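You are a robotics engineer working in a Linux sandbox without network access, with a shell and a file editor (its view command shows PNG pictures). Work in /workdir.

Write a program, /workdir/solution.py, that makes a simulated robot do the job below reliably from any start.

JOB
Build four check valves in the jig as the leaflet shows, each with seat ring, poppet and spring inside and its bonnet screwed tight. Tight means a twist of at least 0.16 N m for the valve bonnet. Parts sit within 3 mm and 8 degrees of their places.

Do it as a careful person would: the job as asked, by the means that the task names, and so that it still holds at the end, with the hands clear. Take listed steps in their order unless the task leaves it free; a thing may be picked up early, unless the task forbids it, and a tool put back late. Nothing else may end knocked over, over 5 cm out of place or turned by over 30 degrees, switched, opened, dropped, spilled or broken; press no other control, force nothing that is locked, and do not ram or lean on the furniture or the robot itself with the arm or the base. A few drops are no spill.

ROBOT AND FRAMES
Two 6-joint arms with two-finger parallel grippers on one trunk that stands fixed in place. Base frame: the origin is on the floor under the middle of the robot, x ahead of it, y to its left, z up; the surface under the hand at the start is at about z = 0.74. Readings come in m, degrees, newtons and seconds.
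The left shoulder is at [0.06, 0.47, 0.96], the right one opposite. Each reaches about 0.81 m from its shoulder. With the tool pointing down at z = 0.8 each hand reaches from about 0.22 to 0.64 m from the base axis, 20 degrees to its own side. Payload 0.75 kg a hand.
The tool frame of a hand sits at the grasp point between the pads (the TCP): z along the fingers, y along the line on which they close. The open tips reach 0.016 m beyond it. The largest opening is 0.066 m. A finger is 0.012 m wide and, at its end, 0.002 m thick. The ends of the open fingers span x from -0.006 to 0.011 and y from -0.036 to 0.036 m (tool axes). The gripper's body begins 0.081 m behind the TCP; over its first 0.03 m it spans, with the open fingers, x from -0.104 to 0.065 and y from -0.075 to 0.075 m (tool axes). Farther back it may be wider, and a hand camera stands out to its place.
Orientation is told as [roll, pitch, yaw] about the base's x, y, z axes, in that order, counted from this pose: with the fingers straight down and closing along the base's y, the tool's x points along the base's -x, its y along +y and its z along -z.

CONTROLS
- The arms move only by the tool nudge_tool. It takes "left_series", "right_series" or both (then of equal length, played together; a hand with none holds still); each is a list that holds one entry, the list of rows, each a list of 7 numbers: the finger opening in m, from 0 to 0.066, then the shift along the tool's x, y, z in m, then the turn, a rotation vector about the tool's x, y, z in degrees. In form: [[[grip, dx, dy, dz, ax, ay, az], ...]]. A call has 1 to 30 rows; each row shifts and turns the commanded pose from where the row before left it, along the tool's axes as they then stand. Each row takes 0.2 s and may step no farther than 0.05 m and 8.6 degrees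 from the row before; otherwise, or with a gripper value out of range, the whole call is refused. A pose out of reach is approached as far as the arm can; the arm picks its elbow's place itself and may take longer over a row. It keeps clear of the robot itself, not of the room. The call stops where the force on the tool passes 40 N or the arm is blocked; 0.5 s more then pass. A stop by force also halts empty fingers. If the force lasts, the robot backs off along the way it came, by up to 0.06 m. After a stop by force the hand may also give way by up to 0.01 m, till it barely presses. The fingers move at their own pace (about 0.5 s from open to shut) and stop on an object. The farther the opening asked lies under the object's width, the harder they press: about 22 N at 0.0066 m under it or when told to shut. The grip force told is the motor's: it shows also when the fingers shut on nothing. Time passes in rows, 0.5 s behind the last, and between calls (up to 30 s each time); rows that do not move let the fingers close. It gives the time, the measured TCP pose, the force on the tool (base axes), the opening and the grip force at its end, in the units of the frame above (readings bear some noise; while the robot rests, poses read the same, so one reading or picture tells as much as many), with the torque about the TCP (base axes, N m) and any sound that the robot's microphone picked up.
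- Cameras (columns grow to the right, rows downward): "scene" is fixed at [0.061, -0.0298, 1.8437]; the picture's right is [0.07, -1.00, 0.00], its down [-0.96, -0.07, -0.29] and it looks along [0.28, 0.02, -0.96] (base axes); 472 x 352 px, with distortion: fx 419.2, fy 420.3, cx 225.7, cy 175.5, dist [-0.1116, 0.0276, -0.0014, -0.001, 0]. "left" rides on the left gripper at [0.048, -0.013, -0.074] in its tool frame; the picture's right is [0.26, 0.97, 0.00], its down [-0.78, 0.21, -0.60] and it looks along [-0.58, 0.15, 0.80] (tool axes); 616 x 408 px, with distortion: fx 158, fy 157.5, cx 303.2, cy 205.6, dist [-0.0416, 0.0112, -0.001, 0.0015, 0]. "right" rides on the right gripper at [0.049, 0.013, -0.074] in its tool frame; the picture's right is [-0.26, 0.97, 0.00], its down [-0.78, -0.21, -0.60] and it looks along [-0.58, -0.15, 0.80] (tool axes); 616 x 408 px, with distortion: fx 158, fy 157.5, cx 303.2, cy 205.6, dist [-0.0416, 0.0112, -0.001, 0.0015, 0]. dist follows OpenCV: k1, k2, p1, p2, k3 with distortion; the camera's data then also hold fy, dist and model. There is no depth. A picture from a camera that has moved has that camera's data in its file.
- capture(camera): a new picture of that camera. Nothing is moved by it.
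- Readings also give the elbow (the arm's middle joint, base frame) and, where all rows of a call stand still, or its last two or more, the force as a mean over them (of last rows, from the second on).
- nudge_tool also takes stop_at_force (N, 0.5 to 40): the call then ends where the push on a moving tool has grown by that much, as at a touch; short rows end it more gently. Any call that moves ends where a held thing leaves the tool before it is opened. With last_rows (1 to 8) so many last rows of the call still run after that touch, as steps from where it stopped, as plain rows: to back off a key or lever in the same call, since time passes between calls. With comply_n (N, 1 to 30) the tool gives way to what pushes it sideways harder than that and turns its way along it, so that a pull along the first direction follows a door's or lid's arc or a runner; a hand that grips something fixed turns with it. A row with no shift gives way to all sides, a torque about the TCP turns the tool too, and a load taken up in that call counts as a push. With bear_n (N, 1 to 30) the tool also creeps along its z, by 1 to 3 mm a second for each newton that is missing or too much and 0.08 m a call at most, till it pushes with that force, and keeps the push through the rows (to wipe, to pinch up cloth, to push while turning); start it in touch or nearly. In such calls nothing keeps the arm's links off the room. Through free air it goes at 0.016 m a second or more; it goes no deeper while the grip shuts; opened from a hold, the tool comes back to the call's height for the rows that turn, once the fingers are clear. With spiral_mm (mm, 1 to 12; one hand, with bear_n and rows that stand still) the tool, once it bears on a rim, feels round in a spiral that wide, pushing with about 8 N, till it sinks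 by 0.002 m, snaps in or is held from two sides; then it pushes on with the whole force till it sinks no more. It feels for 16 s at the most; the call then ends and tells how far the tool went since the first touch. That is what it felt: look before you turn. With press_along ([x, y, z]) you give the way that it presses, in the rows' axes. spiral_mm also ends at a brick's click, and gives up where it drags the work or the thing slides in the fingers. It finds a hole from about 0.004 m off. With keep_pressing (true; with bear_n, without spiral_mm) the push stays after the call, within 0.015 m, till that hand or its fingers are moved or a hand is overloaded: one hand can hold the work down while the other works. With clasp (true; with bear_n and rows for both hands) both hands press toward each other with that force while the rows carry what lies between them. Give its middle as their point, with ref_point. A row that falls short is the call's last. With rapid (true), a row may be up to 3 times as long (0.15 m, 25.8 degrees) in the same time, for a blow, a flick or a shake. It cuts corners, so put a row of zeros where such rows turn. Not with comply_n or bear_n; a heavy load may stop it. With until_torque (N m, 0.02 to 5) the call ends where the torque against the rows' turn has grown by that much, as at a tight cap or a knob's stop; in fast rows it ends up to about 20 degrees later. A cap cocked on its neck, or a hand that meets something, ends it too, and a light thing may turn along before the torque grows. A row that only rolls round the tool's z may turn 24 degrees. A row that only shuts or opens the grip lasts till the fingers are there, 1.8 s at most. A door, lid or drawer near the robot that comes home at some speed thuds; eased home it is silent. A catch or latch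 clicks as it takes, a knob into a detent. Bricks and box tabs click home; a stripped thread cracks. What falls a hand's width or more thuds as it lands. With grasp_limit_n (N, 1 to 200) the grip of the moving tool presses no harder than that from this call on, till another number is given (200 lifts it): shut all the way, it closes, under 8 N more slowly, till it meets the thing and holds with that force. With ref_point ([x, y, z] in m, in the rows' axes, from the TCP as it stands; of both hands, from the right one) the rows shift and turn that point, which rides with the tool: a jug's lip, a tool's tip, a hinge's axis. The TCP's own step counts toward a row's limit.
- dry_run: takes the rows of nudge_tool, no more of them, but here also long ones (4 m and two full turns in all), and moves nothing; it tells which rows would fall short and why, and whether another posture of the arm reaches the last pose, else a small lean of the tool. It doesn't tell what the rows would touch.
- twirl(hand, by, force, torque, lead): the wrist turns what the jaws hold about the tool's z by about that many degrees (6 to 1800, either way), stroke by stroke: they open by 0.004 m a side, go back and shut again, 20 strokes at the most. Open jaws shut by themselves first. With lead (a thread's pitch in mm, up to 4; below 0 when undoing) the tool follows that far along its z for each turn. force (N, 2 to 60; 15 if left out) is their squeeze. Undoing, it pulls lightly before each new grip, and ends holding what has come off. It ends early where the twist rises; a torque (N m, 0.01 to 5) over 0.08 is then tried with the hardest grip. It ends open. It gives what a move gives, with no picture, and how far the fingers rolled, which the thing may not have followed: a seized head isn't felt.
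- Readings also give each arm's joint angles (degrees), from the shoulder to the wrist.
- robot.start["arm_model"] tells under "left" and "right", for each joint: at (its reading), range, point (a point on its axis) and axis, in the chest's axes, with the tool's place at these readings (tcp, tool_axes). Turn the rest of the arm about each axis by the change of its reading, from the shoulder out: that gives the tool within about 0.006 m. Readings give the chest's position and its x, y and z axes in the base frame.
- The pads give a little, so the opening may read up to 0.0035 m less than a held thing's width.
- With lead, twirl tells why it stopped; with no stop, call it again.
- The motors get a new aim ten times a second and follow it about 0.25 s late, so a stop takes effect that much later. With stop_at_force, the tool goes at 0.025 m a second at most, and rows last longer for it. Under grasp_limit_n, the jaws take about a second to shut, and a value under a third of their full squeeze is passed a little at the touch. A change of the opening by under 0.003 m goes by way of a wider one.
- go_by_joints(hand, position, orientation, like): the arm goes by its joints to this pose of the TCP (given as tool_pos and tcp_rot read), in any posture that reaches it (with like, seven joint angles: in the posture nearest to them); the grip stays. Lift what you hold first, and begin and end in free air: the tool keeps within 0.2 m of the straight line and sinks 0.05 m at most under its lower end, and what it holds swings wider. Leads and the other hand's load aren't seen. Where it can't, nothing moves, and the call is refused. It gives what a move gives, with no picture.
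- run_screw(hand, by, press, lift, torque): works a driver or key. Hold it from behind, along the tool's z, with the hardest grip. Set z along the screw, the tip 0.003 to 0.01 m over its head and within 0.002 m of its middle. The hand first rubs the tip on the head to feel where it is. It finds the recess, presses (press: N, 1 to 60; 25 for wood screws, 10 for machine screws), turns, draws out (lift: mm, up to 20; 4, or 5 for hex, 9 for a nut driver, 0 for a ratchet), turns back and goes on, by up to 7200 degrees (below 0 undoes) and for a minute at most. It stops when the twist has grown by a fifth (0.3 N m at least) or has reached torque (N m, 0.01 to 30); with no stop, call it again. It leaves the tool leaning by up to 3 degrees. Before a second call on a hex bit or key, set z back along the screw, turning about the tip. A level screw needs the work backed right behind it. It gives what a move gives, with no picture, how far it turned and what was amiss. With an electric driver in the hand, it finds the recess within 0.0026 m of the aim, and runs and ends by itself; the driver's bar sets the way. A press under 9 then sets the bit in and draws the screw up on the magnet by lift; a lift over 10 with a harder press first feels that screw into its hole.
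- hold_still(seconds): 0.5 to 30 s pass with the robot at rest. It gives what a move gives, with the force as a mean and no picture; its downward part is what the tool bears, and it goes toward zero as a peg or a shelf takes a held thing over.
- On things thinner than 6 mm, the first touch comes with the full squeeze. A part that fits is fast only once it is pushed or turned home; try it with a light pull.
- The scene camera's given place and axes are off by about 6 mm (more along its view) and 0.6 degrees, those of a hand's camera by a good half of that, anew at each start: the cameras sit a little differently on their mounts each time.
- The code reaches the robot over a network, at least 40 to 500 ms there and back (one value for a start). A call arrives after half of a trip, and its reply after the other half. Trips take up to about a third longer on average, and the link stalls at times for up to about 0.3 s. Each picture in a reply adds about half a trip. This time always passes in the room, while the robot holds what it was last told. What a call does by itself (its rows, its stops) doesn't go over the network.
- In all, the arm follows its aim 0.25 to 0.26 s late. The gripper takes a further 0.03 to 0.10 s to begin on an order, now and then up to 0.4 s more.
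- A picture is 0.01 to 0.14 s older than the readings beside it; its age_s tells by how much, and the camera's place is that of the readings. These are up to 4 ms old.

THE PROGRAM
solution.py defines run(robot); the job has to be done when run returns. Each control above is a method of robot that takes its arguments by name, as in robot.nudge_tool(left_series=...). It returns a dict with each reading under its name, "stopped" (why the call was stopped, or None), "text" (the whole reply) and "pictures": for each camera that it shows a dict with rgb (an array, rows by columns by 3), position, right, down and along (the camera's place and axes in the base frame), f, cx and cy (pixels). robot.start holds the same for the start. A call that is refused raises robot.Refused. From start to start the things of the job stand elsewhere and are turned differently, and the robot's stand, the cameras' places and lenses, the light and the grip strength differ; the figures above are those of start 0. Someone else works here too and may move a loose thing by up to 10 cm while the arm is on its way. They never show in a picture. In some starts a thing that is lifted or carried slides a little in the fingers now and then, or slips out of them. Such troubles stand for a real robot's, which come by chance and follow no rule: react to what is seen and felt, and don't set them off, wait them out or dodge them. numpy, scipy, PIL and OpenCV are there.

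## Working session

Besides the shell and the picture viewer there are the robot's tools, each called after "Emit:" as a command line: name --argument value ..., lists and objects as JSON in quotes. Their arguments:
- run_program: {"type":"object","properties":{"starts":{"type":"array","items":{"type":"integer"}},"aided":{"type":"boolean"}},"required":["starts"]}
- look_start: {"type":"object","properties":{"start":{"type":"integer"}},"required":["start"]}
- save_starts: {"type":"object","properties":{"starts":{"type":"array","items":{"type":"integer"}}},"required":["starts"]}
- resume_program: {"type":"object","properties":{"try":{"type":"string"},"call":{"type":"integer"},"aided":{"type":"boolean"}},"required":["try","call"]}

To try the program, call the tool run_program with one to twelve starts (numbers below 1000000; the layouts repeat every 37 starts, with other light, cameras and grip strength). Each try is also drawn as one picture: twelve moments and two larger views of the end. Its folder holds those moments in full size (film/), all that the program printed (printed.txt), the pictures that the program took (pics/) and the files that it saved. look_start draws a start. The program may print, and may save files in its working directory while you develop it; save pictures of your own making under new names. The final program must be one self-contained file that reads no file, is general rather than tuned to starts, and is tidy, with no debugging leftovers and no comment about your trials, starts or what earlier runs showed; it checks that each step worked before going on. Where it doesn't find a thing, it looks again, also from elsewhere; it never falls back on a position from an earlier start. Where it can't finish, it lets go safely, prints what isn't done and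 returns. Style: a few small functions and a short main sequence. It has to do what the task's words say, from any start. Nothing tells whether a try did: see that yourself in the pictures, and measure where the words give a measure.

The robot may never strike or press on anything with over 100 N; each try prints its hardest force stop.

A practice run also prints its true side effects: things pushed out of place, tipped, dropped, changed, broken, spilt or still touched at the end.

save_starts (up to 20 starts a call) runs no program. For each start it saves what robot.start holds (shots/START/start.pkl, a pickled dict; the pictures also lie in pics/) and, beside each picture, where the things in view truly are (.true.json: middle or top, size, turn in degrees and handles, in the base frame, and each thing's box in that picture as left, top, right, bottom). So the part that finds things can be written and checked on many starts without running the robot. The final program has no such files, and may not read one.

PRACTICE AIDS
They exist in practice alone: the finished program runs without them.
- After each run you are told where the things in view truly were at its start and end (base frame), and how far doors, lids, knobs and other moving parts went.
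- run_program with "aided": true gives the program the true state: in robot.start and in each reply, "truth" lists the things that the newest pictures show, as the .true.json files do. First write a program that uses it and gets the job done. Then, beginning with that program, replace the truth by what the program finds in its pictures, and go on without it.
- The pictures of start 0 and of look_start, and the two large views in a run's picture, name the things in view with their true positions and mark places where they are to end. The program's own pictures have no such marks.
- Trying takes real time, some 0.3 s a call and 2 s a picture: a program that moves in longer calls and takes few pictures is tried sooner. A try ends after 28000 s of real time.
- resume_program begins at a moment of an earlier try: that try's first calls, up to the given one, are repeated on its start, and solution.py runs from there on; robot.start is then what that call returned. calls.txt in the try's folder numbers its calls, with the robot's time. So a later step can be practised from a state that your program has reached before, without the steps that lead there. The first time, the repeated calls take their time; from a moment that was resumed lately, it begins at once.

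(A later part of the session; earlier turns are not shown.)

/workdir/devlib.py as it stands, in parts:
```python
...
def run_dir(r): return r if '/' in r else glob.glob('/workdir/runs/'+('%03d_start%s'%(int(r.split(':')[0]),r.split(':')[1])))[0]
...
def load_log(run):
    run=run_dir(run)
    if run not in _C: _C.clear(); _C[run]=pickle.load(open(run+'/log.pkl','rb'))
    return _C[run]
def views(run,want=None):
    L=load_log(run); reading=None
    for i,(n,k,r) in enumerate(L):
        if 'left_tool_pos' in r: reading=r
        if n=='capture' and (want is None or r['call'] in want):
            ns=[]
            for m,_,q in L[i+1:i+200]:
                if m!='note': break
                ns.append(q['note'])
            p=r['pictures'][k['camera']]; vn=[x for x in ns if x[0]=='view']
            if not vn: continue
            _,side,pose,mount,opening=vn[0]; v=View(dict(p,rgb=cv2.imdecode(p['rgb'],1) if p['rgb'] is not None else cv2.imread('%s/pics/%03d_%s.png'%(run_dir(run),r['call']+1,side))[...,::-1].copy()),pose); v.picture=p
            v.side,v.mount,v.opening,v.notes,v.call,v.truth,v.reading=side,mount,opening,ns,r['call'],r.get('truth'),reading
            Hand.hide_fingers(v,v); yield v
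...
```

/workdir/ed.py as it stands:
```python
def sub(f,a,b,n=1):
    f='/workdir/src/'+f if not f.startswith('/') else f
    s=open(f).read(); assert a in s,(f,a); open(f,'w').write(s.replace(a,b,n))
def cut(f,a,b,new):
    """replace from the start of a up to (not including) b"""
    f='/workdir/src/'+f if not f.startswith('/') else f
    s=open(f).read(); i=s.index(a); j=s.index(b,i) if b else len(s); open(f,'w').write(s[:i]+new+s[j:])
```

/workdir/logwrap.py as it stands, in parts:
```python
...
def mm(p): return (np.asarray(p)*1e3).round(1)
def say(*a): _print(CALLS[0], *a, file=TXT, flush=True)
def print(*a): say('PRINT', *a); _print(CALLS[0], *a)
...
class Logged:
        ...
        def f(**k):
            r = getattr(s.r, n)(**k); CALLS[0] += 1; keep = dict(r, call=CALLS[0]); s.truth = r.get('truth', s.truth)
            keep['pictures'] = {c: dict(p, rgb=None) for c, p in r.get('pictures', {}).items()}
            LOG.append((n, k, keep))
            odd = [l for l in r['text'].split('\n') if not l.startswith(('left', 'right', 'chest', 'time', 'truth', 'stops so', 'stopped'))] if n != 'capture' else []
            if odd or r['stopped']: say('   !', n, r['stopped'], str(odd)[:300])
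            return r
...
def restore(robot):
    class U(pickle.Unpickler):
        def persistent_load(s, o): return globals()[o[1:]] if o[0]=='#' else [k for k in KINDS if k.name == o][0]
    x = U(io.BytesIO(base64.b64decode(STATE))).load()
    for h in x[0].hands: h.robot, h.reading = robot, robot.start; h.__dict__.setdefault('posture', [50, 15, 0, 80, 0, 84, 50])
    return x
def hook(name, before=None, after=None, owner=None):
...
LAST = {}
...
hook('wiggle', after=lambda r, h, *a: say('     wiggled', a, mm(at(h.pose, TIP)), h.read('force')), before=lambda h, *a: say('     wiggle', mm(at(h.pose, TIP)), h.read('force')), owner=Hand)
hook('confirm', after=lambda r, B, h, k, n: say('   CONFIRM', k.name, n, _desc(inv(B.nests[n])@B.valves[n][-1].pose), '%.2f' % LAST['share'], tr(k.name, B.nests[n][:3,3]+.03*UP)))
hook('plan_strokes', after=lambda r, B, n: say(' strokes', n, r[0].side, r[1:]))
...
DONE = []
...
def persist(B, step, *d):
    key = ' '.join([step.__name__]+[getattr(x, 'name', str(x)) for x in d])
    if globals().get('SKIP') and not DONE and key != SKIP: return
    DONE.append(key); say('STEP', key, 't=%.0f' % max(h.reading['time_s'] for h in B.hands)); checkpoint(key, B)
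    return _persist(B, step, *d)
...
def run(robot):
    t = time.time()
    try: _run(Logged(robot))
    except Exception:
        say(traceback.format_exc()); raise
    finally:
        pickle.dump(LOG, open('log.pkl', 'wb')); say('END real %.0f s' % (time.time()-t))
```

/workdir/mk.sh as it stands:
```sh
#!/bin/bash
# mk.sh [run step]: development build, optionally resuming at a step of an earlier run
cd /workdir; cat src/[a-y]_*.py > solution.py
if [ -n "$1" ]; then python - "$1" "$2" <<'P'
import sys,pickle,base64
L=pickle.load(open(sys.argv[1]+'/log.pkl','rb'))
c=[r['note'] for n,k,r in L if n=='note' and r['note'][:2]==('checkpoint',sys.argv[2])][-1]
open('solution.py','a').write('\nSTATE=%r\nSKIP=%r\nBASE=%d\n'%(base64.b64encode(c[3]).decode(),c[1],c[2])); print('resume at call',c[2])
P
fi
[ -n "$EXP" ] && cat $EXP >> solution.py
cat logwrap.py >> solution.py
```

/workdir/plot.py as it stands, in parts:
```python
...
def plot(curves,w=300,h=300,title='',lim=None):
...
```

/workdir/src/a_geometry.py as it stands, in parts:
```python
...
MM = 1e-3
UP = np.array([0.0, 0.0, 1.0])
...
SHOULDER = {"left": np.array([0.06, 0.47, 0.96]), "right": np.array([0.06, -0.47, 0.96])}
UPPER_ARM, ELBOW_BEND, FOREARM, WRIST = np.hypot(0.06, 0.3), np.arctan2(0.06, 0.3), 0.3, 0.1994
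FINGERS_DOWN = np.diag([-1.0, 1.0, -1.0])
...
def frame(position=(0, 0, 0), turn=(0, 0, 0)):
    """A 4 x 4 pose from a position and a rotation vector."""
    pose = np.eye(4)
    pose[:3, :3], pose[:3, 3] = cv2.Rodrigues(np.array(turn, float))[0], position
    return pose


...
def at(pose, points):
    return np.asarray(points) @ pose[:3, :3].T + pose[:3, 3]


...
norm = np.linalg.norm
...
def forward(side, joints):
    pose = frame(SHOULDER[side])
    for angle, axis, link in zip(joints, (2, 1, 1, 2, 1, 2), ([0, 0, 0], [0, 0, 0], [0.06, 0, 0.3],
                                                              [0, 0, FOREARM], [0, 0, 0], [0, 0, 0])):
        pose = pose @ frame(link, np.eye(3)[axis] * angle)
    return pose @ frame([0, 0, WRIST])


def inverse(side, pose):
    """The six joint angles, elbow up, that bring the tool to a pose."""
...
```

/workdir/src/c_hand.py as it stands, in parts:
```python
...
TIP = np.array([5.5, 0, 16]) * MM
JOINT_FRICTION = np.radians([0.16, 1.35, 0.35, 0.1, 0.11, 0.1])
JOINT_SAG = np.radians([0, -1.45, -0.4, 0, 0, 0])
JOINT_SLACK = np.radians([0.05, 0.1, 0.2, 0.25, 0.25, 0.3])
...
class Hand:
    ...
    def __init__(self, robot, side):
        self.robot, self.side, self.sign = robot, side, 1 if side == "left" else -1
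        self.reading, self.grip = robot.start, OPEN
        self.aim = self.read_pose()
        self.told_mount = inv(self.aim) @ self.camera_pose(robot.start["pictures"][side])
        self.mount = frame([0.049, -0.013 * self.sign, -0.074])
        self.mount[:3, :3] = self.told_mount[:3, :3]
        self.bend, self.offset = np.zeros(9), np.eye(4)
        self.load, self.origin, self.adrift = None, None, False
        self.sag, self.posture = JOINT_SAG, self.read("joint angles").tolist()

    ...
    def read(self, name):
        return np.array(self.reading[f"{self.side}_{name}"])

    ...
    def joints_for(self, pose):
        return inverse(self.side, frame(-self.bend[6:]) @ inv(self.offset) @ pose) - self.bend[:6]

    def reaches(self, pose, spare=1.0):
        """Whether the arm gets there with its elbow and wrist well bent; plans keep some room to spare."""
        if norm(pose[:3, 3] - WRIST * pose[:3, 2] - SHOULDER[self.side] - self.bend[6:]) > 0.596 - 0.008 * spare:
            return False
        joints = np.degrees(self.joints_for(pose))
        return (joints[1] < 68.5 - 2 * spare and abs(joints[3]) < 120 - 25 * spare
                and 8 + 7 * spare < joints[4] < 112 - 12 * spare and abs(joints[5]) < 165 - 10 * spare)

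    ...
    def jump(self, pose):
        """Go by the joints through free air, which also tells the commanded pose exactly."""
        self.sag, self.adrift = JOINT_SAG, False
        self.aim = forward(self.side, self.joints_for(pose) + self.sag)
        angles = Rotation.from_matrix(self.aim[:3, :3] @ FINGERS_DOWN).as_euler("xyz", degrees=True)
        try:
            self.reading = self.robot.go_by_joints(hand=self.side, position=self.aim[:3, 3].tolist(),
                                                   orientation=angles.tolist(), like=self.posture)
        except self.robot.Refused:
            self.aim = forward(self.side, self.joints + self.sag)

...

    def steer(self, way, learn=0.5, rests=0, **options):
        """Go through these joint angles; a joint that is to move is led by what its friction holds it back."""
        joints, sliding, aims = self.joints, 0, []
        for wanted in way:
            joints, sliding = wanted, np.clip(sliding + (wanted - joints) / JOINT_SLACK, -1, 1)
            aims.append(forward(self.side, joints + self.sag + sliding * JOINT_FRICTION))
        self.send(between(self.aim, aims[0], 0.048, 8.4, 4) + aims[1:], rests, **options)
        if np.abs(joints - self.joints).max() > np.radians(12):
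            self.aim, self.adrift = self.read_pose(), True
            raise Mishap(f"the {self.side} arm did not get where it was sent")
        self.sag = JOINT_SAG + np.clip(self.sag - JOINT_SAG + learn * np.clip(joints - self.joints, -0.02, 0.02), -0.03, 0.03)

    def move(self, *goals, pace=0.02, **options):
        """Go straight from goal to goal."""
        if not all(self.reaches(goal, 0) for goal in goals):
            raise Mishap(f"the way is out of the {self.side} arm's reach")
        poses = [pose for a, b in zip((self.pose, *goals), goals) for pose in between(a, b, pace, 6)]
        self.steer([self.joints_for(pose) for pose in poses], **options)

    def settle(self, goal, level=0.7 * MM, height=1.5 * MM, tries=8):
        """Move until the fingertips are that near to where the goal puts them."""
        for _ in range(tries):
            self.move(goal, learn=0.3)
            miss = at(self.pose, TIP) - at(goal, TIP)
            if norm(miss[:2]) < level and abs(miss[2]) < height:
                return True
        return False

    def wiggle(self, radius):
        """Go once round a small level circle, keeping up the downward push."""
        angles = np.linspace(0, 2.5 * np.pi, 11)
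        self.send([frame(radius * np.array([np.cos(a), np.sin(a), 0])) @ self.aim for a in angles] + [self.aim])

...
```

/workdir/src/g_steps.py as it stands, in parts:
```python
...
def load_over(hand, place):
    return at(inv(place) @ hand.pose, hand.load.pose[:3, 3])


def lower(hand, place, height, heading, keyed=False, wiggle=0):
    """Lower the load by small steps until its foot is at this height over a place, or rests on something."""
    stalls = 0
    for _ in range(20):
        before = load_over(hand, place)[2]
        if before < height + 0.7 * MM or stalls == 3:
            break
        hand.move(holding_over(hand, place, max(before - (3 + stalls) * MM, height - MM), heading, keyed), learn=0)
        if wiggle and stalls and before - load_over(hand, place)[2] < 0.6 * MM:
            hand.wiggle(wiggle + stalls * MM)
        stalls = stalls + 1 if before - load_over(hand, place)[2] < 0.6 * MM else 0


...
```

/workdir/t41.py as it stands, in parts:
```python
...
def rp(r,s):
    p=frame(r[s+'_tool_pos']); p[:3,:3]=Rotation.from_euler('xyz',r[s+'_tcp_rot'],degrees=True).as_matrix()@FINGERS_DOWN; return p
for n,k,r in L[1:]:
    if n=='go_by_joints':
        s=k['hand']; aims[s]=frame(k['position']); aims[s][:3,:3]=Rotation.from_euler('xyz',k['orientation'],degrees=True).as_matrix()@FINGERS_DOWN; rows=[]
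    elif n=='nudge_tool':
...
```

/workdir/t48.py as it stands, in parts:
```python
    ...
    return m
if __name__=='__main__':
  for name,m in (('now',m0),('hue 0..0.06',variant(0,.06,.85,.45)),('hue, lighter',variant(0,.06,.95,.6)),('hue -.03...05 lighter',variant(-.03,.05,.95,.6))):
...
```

```bash
cd /workdir && python - <<'E'
from ed import *
sub('/workdir/logwrap.py',"    DONE.append(key);","    if globals().get('STOP') and key.startswith(STOP): raise KeyboardInterrupt\n    DONE.append(key);")
sub('/workdir/logwrap.py',"    except Exception:","    except KeyboardInterrupt: pass\n    except Exception:")
sub('/workdir/logwrap.py',"h.__dict__.setdefault('posture', [50, 15, 0, 80, 0, 84, 50])","h.__dict__.setdefault('posture', [50, 15, 0, 80, 0, 84, 50]); h.__dict__.setdefault('origin', None)")
E
echo "STOP='fit seat'" > x.py; EXP=x.py ./mk.sh runs/024_start7 "fit body 2"
```

```text
resume at call 58
```

Emit:
resume_program --try "024_start7" --call 58 --aided true

```text
start 7: the program ran to its end; ended at 325 s after 133 calls; force stops 0; side effects: none; picture: runs/025_start7/film.png
truly, at the start (base frame, m): valve body middle [0.308, 0.137, 0.76], turned -82.0 degrees; valve body middle [0.348, 0.276, 0.764], turned -72.0 degrees; valve body middle [0.518, 0.291, 0.764], turned 94.0 degrees; valve body middle [0.411, 0.135, 0.76], turned 95.0 degrees; seat ring middle [0.298, -0.055, 0.744], turned 114.0 degrees; seat ring middle [0.313, -0.213, 0.748], turned -133.0 degrees; seat ring middle [0.404, -0.127, 0.744], turned -82.0 degrees; seat ring middle [0.386, -0.394, 0.744], turned -132.0 degrees; poppet middle [0.401, -0.014, 0.753], turned 38.0 degrees; poppet middle [0.35, -0.28, 0.757], turned 154.0 degrees; poppet middle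 [0.516, -0.294, 0.757], turned 75.0 degrees; poppet middle [0.603, -0.328, 0.753], turned -140.0 degrees; valve spring middle [0.274, 0.009, 0.75], turned 44.0 degrees; valve spring middle [0.344, -0.327, 0.754], turned 78.0 degrees; valve spring middle [0.289, -0.127, 0.75], turned -177.0 degrees; valve spring middle [0.358, -0.089, 0.75], turned -144.0 degrees
truly, at the end (base frame, m): valve body middle [0.474, -0.105, 0.772], turned -90.0 degrees; valve body middle [0.474, 0.022, 0.772], turned -90.0 degrees; valve body middle [0.474, -0.042, 0.772], turned 92.0 degrees; valve body middle [0.474, 0.086, 0.772], turned 90.0 degrees; seat ring middle [0.298, -0.055, 0.744], turned 114.0 degrees; seat ring middle [0.313, -0.213, 0.748], turned -133.0 degrees; seat ring middle [0.404, -0.127, 0.744], turned -82.0 degrees; poppet middle [0.401, -0.014, 0.753], turned 38.0 degrees; poppet middle [0.35, -0.28, 0.757], turned 154.0 degrees; poppet middle [0.516, -0.294, 0.757], turned 75.0 degrees; poppet middle [0.603, -0.328, 0.753], turned -140.0 degrees; valve spring middle [0.274, 0.009, 0.75], turned 44.0 degrees; valve spring middle [0.344, -0.327, 0.754], turned 78.0 degrees; valve spring middle [0.289, -0.127, 0.75], turned -177.0 degrees; valve spring middle [0.358, -0.089, 0.75], turned -144.0 degrees; valve bonnet middle [0.383, 0.07, 0.763], turned 3.0 degrees
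```

```bash
cd /workdir; grep -v "load\|loose" runs/025_start7/log.txt | cut -c1-150; ls runs/025_start7/pics | head -8
```

```text
58 STEP fit body 2 t=105
58  pick body left (10, np.int64(-35)) [348.2 285.5 742. ] yaw 40.0 tilt 0.0
89    gripped 29.1 32.7 [342.1 283.8 747.5]
89  insert 2 -45
94    target [0. 0.] 0.67 jig 0.91 off [-0.1  0.2  0.6] AT [-1.7  0.  25.4]
96    target [0. 0.] 0.67 jig 0.87 off [-0.   0.2  0.8] AT [ 1.2  0.3 14.7]
98    lower from [-0.3  0.5 12.5]
101    lowered to [ 0.7  0.5 -0.6] [-3.4  3.3  5.9]
102    target [0. 0.] 0.58 jig 0.87 off [-0.  -0.2  1.3] AT [ 0.3  0.4 -0.1]
105    CONFIRM body 2 [-0.2  0.  -0.1] yaw 0.8 tilt 0.0 0.49 T[-5.  -9.8] z[ 0. 40.] tilt 0 yaw -90.0
105 STEP fit body 1 t=178
105  pick body left (25, np.int64(-35)) [519.8 304.2 742. ] yaw 40.0 tilt 0.0
115    gripped 28.9 33.2 [511.9 302.  747.9]
115  insert 1 -45
120    target [0. 0.] 0.69 jig 0.87 off [-0.4 -0.2  0.1] AT [-0.8 -0.3 27.3]
122    target [0. 0.] 0.66 jig 0.85 off [-0.4 -0.1  0.3] AT [ 0.7  1.  12.5]
123    lower from [-0.2 -0.2 12.3]
127      wiggle [482.6 -35.7 780.6] [ 4.4 -7.1  9.8]
128      wiggled (0.004,) [482.4 -34.4 772.7] [-8.3 11.   2.4]
128    lowered to [-0.6 -0.4  0.5] [-8.3 11.   2.4]
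129    target [0. 0.] 0.58 jig 0.88 off [-0.3 -0.1  0.6] AT [-0.4 -0.2  0.9]
132    CONFIRM body 1 [-0.3  0.1 -0.3] yaw 1.7 tilt 0.0 0.60 T[-6.2 -9.8] z[ 0. 40.] tilt 0 yaw 92.0
132 STEP fit body 3 t=226
132  pick body left (10, np.int64(-60)) [412.2 144.7 742. ] yaw 20.0 tilt 0.0
141    gripped 29.1 32.7 [407.5 143.5 743.8]
141  insert 3 -50
144    target [0. 0.] 0.68 jig 0.88 off [0.4 0.2 0.3] AT [ 0.2 -0.4 24.4]
146    target [0. 0.] 0.66 jig 0.84 off [0.4 0.3 0.8] AT [ 1.2 -1.5 14.4]
147    lower from [-0.3  0.2 12.4]
150      wiggle [478.2  94.2 781.2] [ 4.  -1.8 11.7]
151      wiggled (0.004,) [478.   94.6 773.5] [ 3.9 -2.6  4.6]
151    lowered to [ 0.7  0.6 -0.3] [ 3.9 -2.6  4.6]
152    target [0. 0.] 0.55 jig 0.90 off [0.4 0.2 0.9] AT [ 0.6  0.7 -0.4]
155    CONFIRM body 3 [-0.2 -0.1 -0.1] yaw -0.4 tilt 0.0 0.55 T[-3.8 -9.8] z[ 0. 40.] tilt 0 yaw 90.0
155 STEP fit body 0 t=259
155  pick body right (25, np.int64(70)) [310.  141.1 742. ] yaw 40.0 tilt 0.0
169    gripped 29.3 33.3 [303.8 143.  743.6]
169  insert 0 60
174    target [0. 0.] 0.73 jig 0.94 off [ 0.2 -0.6  0.4] AT [-0.  -0.3 25.1]
176    target [0. 0.] 0.72 jig 0.91 off [ 0.  -0.4  0.3] AT [ 0.1 -0.2 15.8]
177    lower from [ 0.4  0.4 13.3]
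184      wiggle [481.7 -95.  774.7] [-2.2 -1.7  8.5]
185      wiggled (0.004,) [481.8 -95.4 774.8] [ 1.9  0.  11.9]
186      wiggle [481.6 -95.2 774.6] [4.  2.4 4.4]
187      wiggled (0.005,) [481.4 -94.6 775.1] [3.5 2.8 1.5]
187    lowered to [ 1.2 -0.2  1.2] [3.5 2.8 1.5]
188    target [0. 0.] 0.65 jig 0.92 off [ 0.  -0.5  0.4] AT [ 1.1 -0.3  1.3]
191    CONFIRM body 0 [ 0.3 -0.   0.9] yaw 0.5 tilt 0.0 0.66 T[-7.3 -8.8] z[ 0. 40.] tilt 0 yaw -90.0
191 END real 264 s
074_right.json
074_right.png
081_left.json
081_left.png
083_left.json
083_left.png
096_left.json
096_left.png
```

```bash
cd /workdir && sed -n 55,95p runs/025_start7/calls.txt | tr '\n' ';'; echo; ls runs/025_start7/pics | grep png | tr '\n' ' '; python - <<'E'
from devlib import *
L=load_log('25:7')
print([(r['call'],k['camera']) for n,k,r in L if n=='capture'])
for n,k,r in L[:60]:
    if n in('nudge_tool','go_by_joints') and r['call']<84: print(r['call'],n,list(k),len(list(k.values())[0][0]),r['left_tool_pos'],r['right_tool_pos'])
E
```

```text
55 101.9 s nudge_tool;56 102.0 s capture;57 104.8 s nudge_tool;58 105.0 s capture;59 110.9 s nudge_tool;60 112.5 s nudge_tool;61 116.2 s nudge_tool;62 117.9 s nudge_tool;63 118.0 s capture;64 120.2 s nudge_tool;65 120.4 s capture;66 122.2 s nudge_tool;67 123.6 s nudge_tool;68 125.0 s nudge_tool;69 126.5 s nudge_tool;70 127.9 s nudge_tool;71 129.4 s nudge_tool;72 130.8 s nudge_tool;73 132.3 s nudge_tool;74 133.7 s nudge_tool;75 135.2 s nudge_tool;76 135.3 s capture;77 136.9 s nudge_tool;78 138.3 s nudge_tool;79 139.8 s nudge_tool;80 141.2 s nudge_tool;81 142.7 s nudge_tool;82 144.1 s nudge_tool;83 145.7 s nudge_tool;84 147.1 s nudge_tool;85 148.6 s nudge_tool;86 150.0 s nudge_tool;87 150.1 s capture;88 151.7 s nudge_tool;89 151.8 s capture;90 156.3 s nudge_tool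;91 160.4 s nudge_tool;92 162.4 s nudge_tool;93 164.0 s nudge_tool;94 164.2 s capture;95 166.0 s nudge_tool;
074_right.png 081_left.png 083_left.png 096_left.png 109_left.png 111_left.png 117_left.png 119_left.png 126_left.png 129_left.png 133_left.png 136_left.png 139_left.png 141_left.png 147_left.png 149_left.png 157_left.png 161_left.png 164_left.png 166_left.png 168_left.png 171_left.png 174_left.png 176_left.png 183_left.png 186_left.png 193_right.png 195_right.png 200_right.png 202_right.png 208_right.png 210_right.png 223_right.png 226_right.png [(63, 'left'), (65, 'left'), (76, 'left'), (87, 'left'), (89, 'left'), (94, 'left'), (96, 'left'), (102, 'left'), (105, 'left'), (108, 'left'), (110, 'left'), (113, 'left'), (115, 'left'), (120, 'left'), (122, 'left'), (129, 'left'), (132, 'left'), (135, 'left'), (137, 'left'), (139, 'left'), (141, 'left'), (144, 'left'), (146, 'left'), (152, 'left'), (155, 'left'), (161, 'right'), (163, 'right'), (167, 'right'), (169, 'right'), (174, 'right'), (176, 'right'), (188, 'right'), (191, 'right')]
59 nudge_tool ['right_series'] 18 [0.3347, 0.3451, 0.9806] [0.3259, -0.3706, 0.9899]
60 nudge_tool ['right_series'] 5 [0.3347, 0.3451, 0.9806] [0.3238, -0.3697, 0.9807]
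61 nudge_tool ['left_series'] 14 [0.3494, 0.2741, 0.8383] [0.3236, -0.3698, 0.9803]
62 nudge_tool ['left_series'] 5 [0.3526, 0.2713, 0.8459] [0.3236, -0.3696, 0.9797]
64 nudge_tool ['left_series'] 6 [0.3507, 0.2712, 0.8093] [0.3235, -0.3697, 0.9795]
66 nudge_tool ['left_series'] 5 [0.3522, 0.2725, 0.7807] [0.3235, -0.3697, 0.9793]
67 nudge_tool ['left_series'] 4 [0.3533, 0.2712, 0.7857] [0.3235, -0.3697, 0.9792]
68 nudge_tool ['left_series'] 4 [0.3505, 0.2721, 0.7786] [0.3233, -0.3698, 0.9794]
69 nudge_tool ['left_series'] 4 [0.3524, 0.2712, 0.7855] [0.3233, -0.3698, 0.9794]
70 nudge_tool ['left_series'] 4 [0.3503, 0.2716, 0.7786] [0.3233, -0.3698, 0.9793]
71 nudge_tool ['left_series'] 4 [0.3521, 0.2714, 0.7851] [0.3233, -0.3698, 0.9792]
72 nudge_tool ['left_series'] 4 [0.3492, 0.2725, 0.778] [0.3233, -0.3699, 0.9791]
73 nudge_tool ['left_series'] 4 [0.3522, 0.2712, 0.7849] [0.3233, -0.3699, 0.979]
74 nudge_tool ['left_series'] 4 [0.3498, 0.272, 0.7778] [0.3232, -0.3699, 0.979]
75 nudge_tool ['left_series'] 4 [0.3528, 0.2707, 0.7846] [0.3232, -0.3699, 0.9789]
77 nudge_tool ['left_series'] 4 [0.3506, 0.273, 0.7794] [0.3232, -0.3702, 0.9787]
78 nudge_tool ['left_series'] 4 [0.3512, 0.2724, 0.7842] [0.3232, -0.3702, 0.9787]
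79 nudge_tool ['left_series'] 4 [0.3502, 0.2721, 0.7791] [0.3232, -0.3702, 0.9786]
80 nudge_tool ['left_series'] 4 [0.3525, 0.2712, 0.7864] [0.3232, -0.3702, 0.9786]
81 nudge_tool ['left_series'] 4 [0.35, 0.2725, 0.7788] [0.3232, -0.3702, 0.9785]
82 nudge_tool ['left_series'] 4 [0.3514, 0.2709, 0.7849] [0.3232, -0.3702, 0.9784]
83 nudge_tool ['left_series'] 4 [0.3505, 0.2724, 0.7794] [0.3232, -0.3702, 0.9784]
```

```bash
cd /workdir && python - <<'E'
from ed import *
sub('/workdir/devlib.py',"cv2.imread('%s/pics/%03d_%s.png'%(run_dir(run),r['call']+1,side))","cv2.imread(files[r['call']])")
sub('/workdir/devlib.py',"    L=load_log(run); reading=None\n","    L=load_log(run); reading=None\n    cs=[r['call'] for n,k,r in L if n=='capture']; files=dict(zip(cs,sorted(glob.glob(run_dir(run)+'/pics/*.png'),key=lambda f:int(f.split('/')[-1].split('_')[0]))[-len(cs):]))\n")
E
cat t41.py; cat > t50.py <<'E'
from devlib import *
import matplotlib; matplotlib.use('Agg'); import matplotlib.pyplot as plt
def replay(run):
    """per nudge call: side, aim joints per row, joints before and after"""
    L=load_log(run); aim={}; out=[]; prev=L[0][2]
    def pose(r,s):
        p=frame(r[s+'_tool_pos']); p[:3,:3]=Rotation.from_euler('xyz',r[s+'_tcp_rot'],degrees=True).as_matrix()@FINGERS_DOWN; return p
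    for n,k,r in L:
        if n=='go_by_joints':
            p=frame(k['position']); p[:3,:3]=Rotation.from_euler('xyz',k['orientation'],degrees=True).as_matrix()@FINGERS_DOWN; aim[k['hand']]=p
        if n=='nudge_tool':
            s=[x for x in k if x.endswith('series')][0][:-7]
            if s in aim:
                A=[inverse(s,aim[s])]
                for row in k[s+'_series'][0]:
                    aim[s]=aim[s]@frame(row[1:4],np.radians(row[4:])); A.append(inverse(s,aim[s]))
                if r['stopped']: del aim[s]
                else: out.append((s,r['call'],np.array(A),inverse(s,pose(prev,s)),inverse(s,pose(r,s)),pose(r,s),r))
        if 'left_tool_pos' in r: prev=r
    return out
if __name__=='__main__':
    fig,ax=plt.subplots(3,4,figsize=(18,11))
    for i,run in enumerate(sys.argv[1:]):
        R=replay(run)
        for c,(side,j) in enumerate([('left',1),('right',1),('left',2),('right',2)]):
            for s,call,A,q0,q1,p,r in R:
                if s!=side: continue
                d=np.degrees(q1[j]-q0[j]); da=np.degrees(A[:,j]); 
                mono=(np.diff(da)*np.sign(d)>-0.02).all()
                if abs(d)>0.15 and mono:
                    w=p[:3,3]-WRIST*p[:3,2]-SHOULDER[s]
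                    ax[i,c].plot(np.hypot(*(w[:2]+.1*p[:2,2])) if j==1 else np.degrees(q1[1]+q1[2]),np.degrees(q1[j]-A[-1,j]),'.',c='r' if d>0 else 'b',ms=3 if abs(d)>1 else 7,mfc='none')
            ax[i,c].set_title('%s %s j%d'%(run,side,j)); ax[i,c].grid(); ax[i,c].set_ylim((-1.5,4) if j==1 else (-1,1.5))
    plt.tight_layout(); plt.savefig('v/a.png',dpi=80)
E
python t50.py 24:7 24:2 24:9
```

```text
from devlib import *
L=load_log(sys.argv[1]); a,b=map(int,sys.argv[2:4]); rb=Fake(dict(L[0][2]))
aims={}
def rp(r,s):
    p=frame(r[s+'_tool_pos']); p[:3,:3]=Rotation.from_euler('xyz',r[s+'_tcp_rot'],degrees=True).as_matrix()@FINGERS_DOWN; return p
for n,k,r in L[1:]:
    if n=='go_by_joints':
        s=k['hand']; aims[s]=frame(k['position']); aims[s][:3,:3]=Rotation.from_euler('xyz',k['orientation'],degrees=True).as_matrix()@FINGERS_DOWN; rows=[]
    elif n=='nudge_tool':
        s='left' if 'left_series' in k else 'right'; rows=k[s+'_series'][0]
        for w in rows: aims[s]=aims.get(s,np.eye(4))@frame(w[1:4],np.radians(w[4:]))
    else: continue
    if a<=r['call']<=b: print(r['call'],n[:2],s[0],len(rows),'aim',mm(aims[s][:3,3]),'at',mm(r[s+'_tool_pos']),'q',np.array(r[s+'_joint angles']),'dq',np.degrees(inverse(s,aims[s])-inverse(s,rp(r,s))).round(1),'F',np.array(r[s+'_force']).round(),(r['stopped'] or '')[:30])
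    if r['stopped']: aims[s]=rp(r,s)Traceback (most recent call last):
  File "/workdir/t50.py", line 2, in <module>
    import matplotlib; matplotlib.use('Agg'); import matplotlib.pyplot as plt
    ^^^^^^^^^^^^^^^^^
ModuleNotFoundError: No module named 'matplotlib'
```

View /workdir/v/a.png

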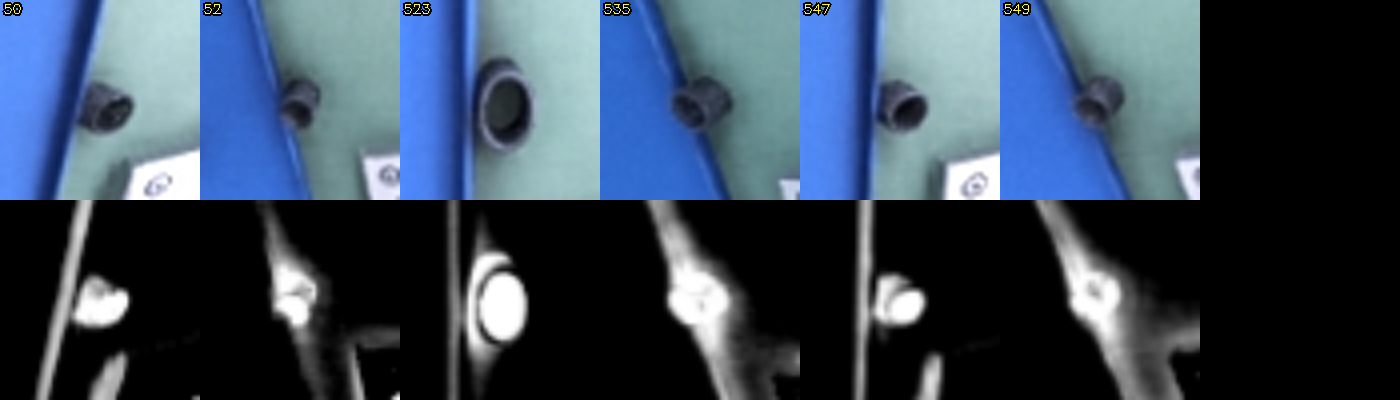

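```bash
cd /workdir && python - <<'E'
s=open('t50.py').read().replace("import matplotlib; matplotlib.use('Agg'); import matplotlib.pyplot as plt\n","")
s=s[:s.index("if __name__")]+'''if __name__=='__main__':
    for run in sys.argv[1:]:
        R=replay(run)
        for side in SHOULDER:
          for j in (1,2):
            D=[]
            for s,call,A,q0,q1,p,r in R:
                if s!=side: continue
                d=np.degrees(q1[j]-q0[j]); da=np.degrees(A[:,j]); 
                if abs(d)>0.15 and (np.diff(da)[-6:]*np.sign(d)>-0.02).all() and p[2,3]<.9:
                    w=p[:3,3]-WRIST*p[:3,2]-SHOULDER[s]
                    D.append((np.hypot(*(w[:2]+.1*p[:2,2])),np.sign(d),np.degrees(q1[j]-A[-1,j])))
            D=np.array(D); o=''
            for a,b in ((.2,.36),(.36,.44),(.44,.52),(.52,.7)):
                m=(D[:,0]>a)&(D[:,0]<b); u,dn=D[m&(D[:,1]<0),2],D[m&(D[:,1]>0),2]
                o+=' | %.2f: '%a+('sag %5.2f fr %5.2f (%2d,%2d)'%((np.median(u)+np.median(dn))/2,(np.median(u)-np.median(dn))/2,len(u),len(dn)) if len(u) and len(dn) else ' '*26)
            print(run,side[0],j,o)
'''
open('t50.py','w').write(s)
E
python t50.py 24:7 24:2 24:9
```

```text
24:7 l 1  | 0.20: sag  0.84 fr  0.79 ( 1, 5) | 0.36: sag  1.22 fr  1.01 ( 2, 8) | 0.44: sag  1.37 fr  1.17 ( 3,11) | 0.52: sag  2.01 fr  1.38 (26,47)
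24:7 l 2  | 0.20: sag -163.84 fr -163.71 ( 1, 3) | 0.36: sag  0.26 fr  0.47 ( 3, 6) | 0.44: sag -0.02 fr -0.03 (11, 7) | 0.52: sag  0.44 fr  0.28 (44,41)
24:7 r 1  | 0.20: sag  1.02 fr  1.00 ( 5,16) | 0.36: sag  1.20 fr  1.10 ( 2,15) | 0.44: sag  1.55 fr  1.39 ( 8,46) | 0.52: sag  1.64 fr  1.34 (38,97)
24:7 r 2  | 0.20: sag  0.28 fr  0.44 ( 3,14) | 0.36: sag  0.20 fr  0.44 ( 6, 3) | 0.44: sag  0.38 fr  0.45 (18,23) | 0.52: sag  0.44 fr  0.34 (90,55)
24:2 l 1  | 0.20:                            | 0.36: sag  1.27 fr  1.14 ( 3, 5) | 0.44: sag  1.48 fr  1.13 ( 6,14) | 0.52: sag  1.80 fr  1.26 (20,50)
24:2 l 2  | 0.20:                            | 0.36: sag  0.45 fr  0.16 ( 2, 1) | 0.44: sag  0.39 fr  0.53 ( 3,10) | 0.52: sag  0.47 fr  0.24 (36,33)
24:2 r 1  | 0.20: sag  0.87 fr  0.85 ( 1, 3) | 0.36: sag  1.13 fr  1.11 ( 6,14) | 0.44: sag  1.24 fr  1.08 ( 1, 9) | 0.52: sag  1.66 fr  1.40 (17,57)
24:2 r 2  | 0.20: sag  0.17 fr  0.38 ( 1, 3) | 0.36: sag  0.46 fr  0.50 ( 2,17) | 0.44: sag  0.38 fr  0.28 (10, 2) | 0.52: sag  0.45 fr  0.34 (48,36)
24:9 l 1  | 0.20: sag  0.83 fr  0.66 ( 1, 3) | 0.36: sag  1.23 fr  1.14 ( 8,11) | 0.44:                            | 0.52: sag  1.78 fr  1.26 ( 1,15)
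24:9 l 2  | 0.20: sag  0.27 fr  0.42 ( 1, 4) | 0.36: sag  0.41 fr  0.24 ( 2, 4) | 0.44:                            | 0.52: sag  0.51 fr  0.31 (10, 3)
24:9 r 1  | 0.20:                            | 0.36:                            | 0.44:                            | 0.52: sag  1.58 fr  1.40 ( 3,13)
24:9 r 2  | 0.20:                            | 0.36:                            | 0.44:                            | 0.52: sag  0.58 fr  0.21 (12, 6)
```

```bash
cd /workdir && python - <<'E'
from ed import *
sub('c_hand.py','[0.16, 1.35, 0.35, 0.1, 0.11, 0.1]','[0.16, 1.2, 0.33, 0.1, 0.11, 0.1]')
sub('c_hand.py','[0, -1.45, -0.4, 0, 0, 0]','[0, -1.5, -0.4, 0, 0, 0]')
sub('c_hand.py','self.sag, self.posture = JOINT_SAG, ','self.trim, self.posture = np.zeros(6), ')
sub('c_hand.py','''    def reaches(''','''    def aim_for(self, joints, sliding=0):
        """The pose to command for these joint angles: it leads them by their sag and, as they slide, by their friction."""
        lead = JOINT_SAG + sliding * JOINT_FRICTION
        lead[1] *= norm((at(forward(self.side, joints), -0.1 * UP) - SHOULDER[self.side])[:2]) / 0.5
        return forward(self.side, joints + lead + self.trim)

    def reaches(''')
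sub('c_hand.py','''        self.sag, self.adrift = JOINT_SAG, False
        self.aim = forward(self.side, self.joints_for(pose) + self.sag)
''','''        self.trim, self.adrift = np.zeros(6), False
        self.aim = self.aim_for(self.joints_for(pose))
''')
sub('c_hand.py','self.aim = forward(self.side, self.joints + self.sag)','self.aim = self.aim_for(self.joints)')
sub('c_hand.py','''    def steer(self, way, learn=0.5, rests=0, **options):
        """Go through these joint angles; a joint that is to move is led by what its friction holds it back."""
''','''    def steer(self, way, learn=0.5, rests=0, boldness=1, **options):
        """Go through these joint angles, and learn from what is missed at the end."""
''')
sub('c_hand.py','aims.append(forward(self.side, joints + self.sag + sliding * JOINT_FRICTION))','aims.append(self.aim_for(joints, boldness * sliding))')
sub('c_hand.py','self.sag = JOINT_SAG + np.clip(self.sag - JOINT_SAG + learn * np.clip(joints - self.joints, -0.02, 0.02), -0.03, 0.03)','self.trim = np.clip(self.trim + learn * np.clip(joints - self.joints, -0.02, 0.02), -0.03, 0.03)')
sub('c_hand.py','''        for _ in range(tries):
            self.move(goal, learn=0.3)
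''','''        for attempt in range(tries):
            self.move(goal, learn=0.3, boldness=1 - 0.03 * attempt)
''')
sub('/workdir/logwrap.py',"h.__dict__.setdefault('origin', None)","h.__dict__.setdefault('origin', None); h.__dict__.setdefault('trim', np.zeros(6))")
sub('/workdir/logwrap.py',"hook('confirm'","hook('settle', before=lambda h, *a, **k: LAST.update(c=CALLS[0]), after=lambda r, h, g, *a, **k: CALLS[0]-LAST['c'] > 4 and say('     settle', r, CALLS[0]-LAST['c'], mm(at(h.pose, TIP)-at(g, TIP))), owner=Hand)\nhook('confirm'")
sub('g_steps.py',"hand.wiggle(wiggle + stalls * MM)","hand.wiggle(wiggle + stalls * MM)")
sub('g_steps.py',"if wiggle and stalls and before - load_over(hand, place)[2] < 0.6 * MM:","if wiggle and stalls and before - load_over(hand, place)[2] < 0.6 * MM and before > height + 2.5 * MM:")
E
grep -n "\.sag" src/*.py *.py | grep -v "^solution\|^e[0-9]\|^t[0-9]\|old" | head; ./mk.sh; python -c "import solution"
```

```text
(no output)
```

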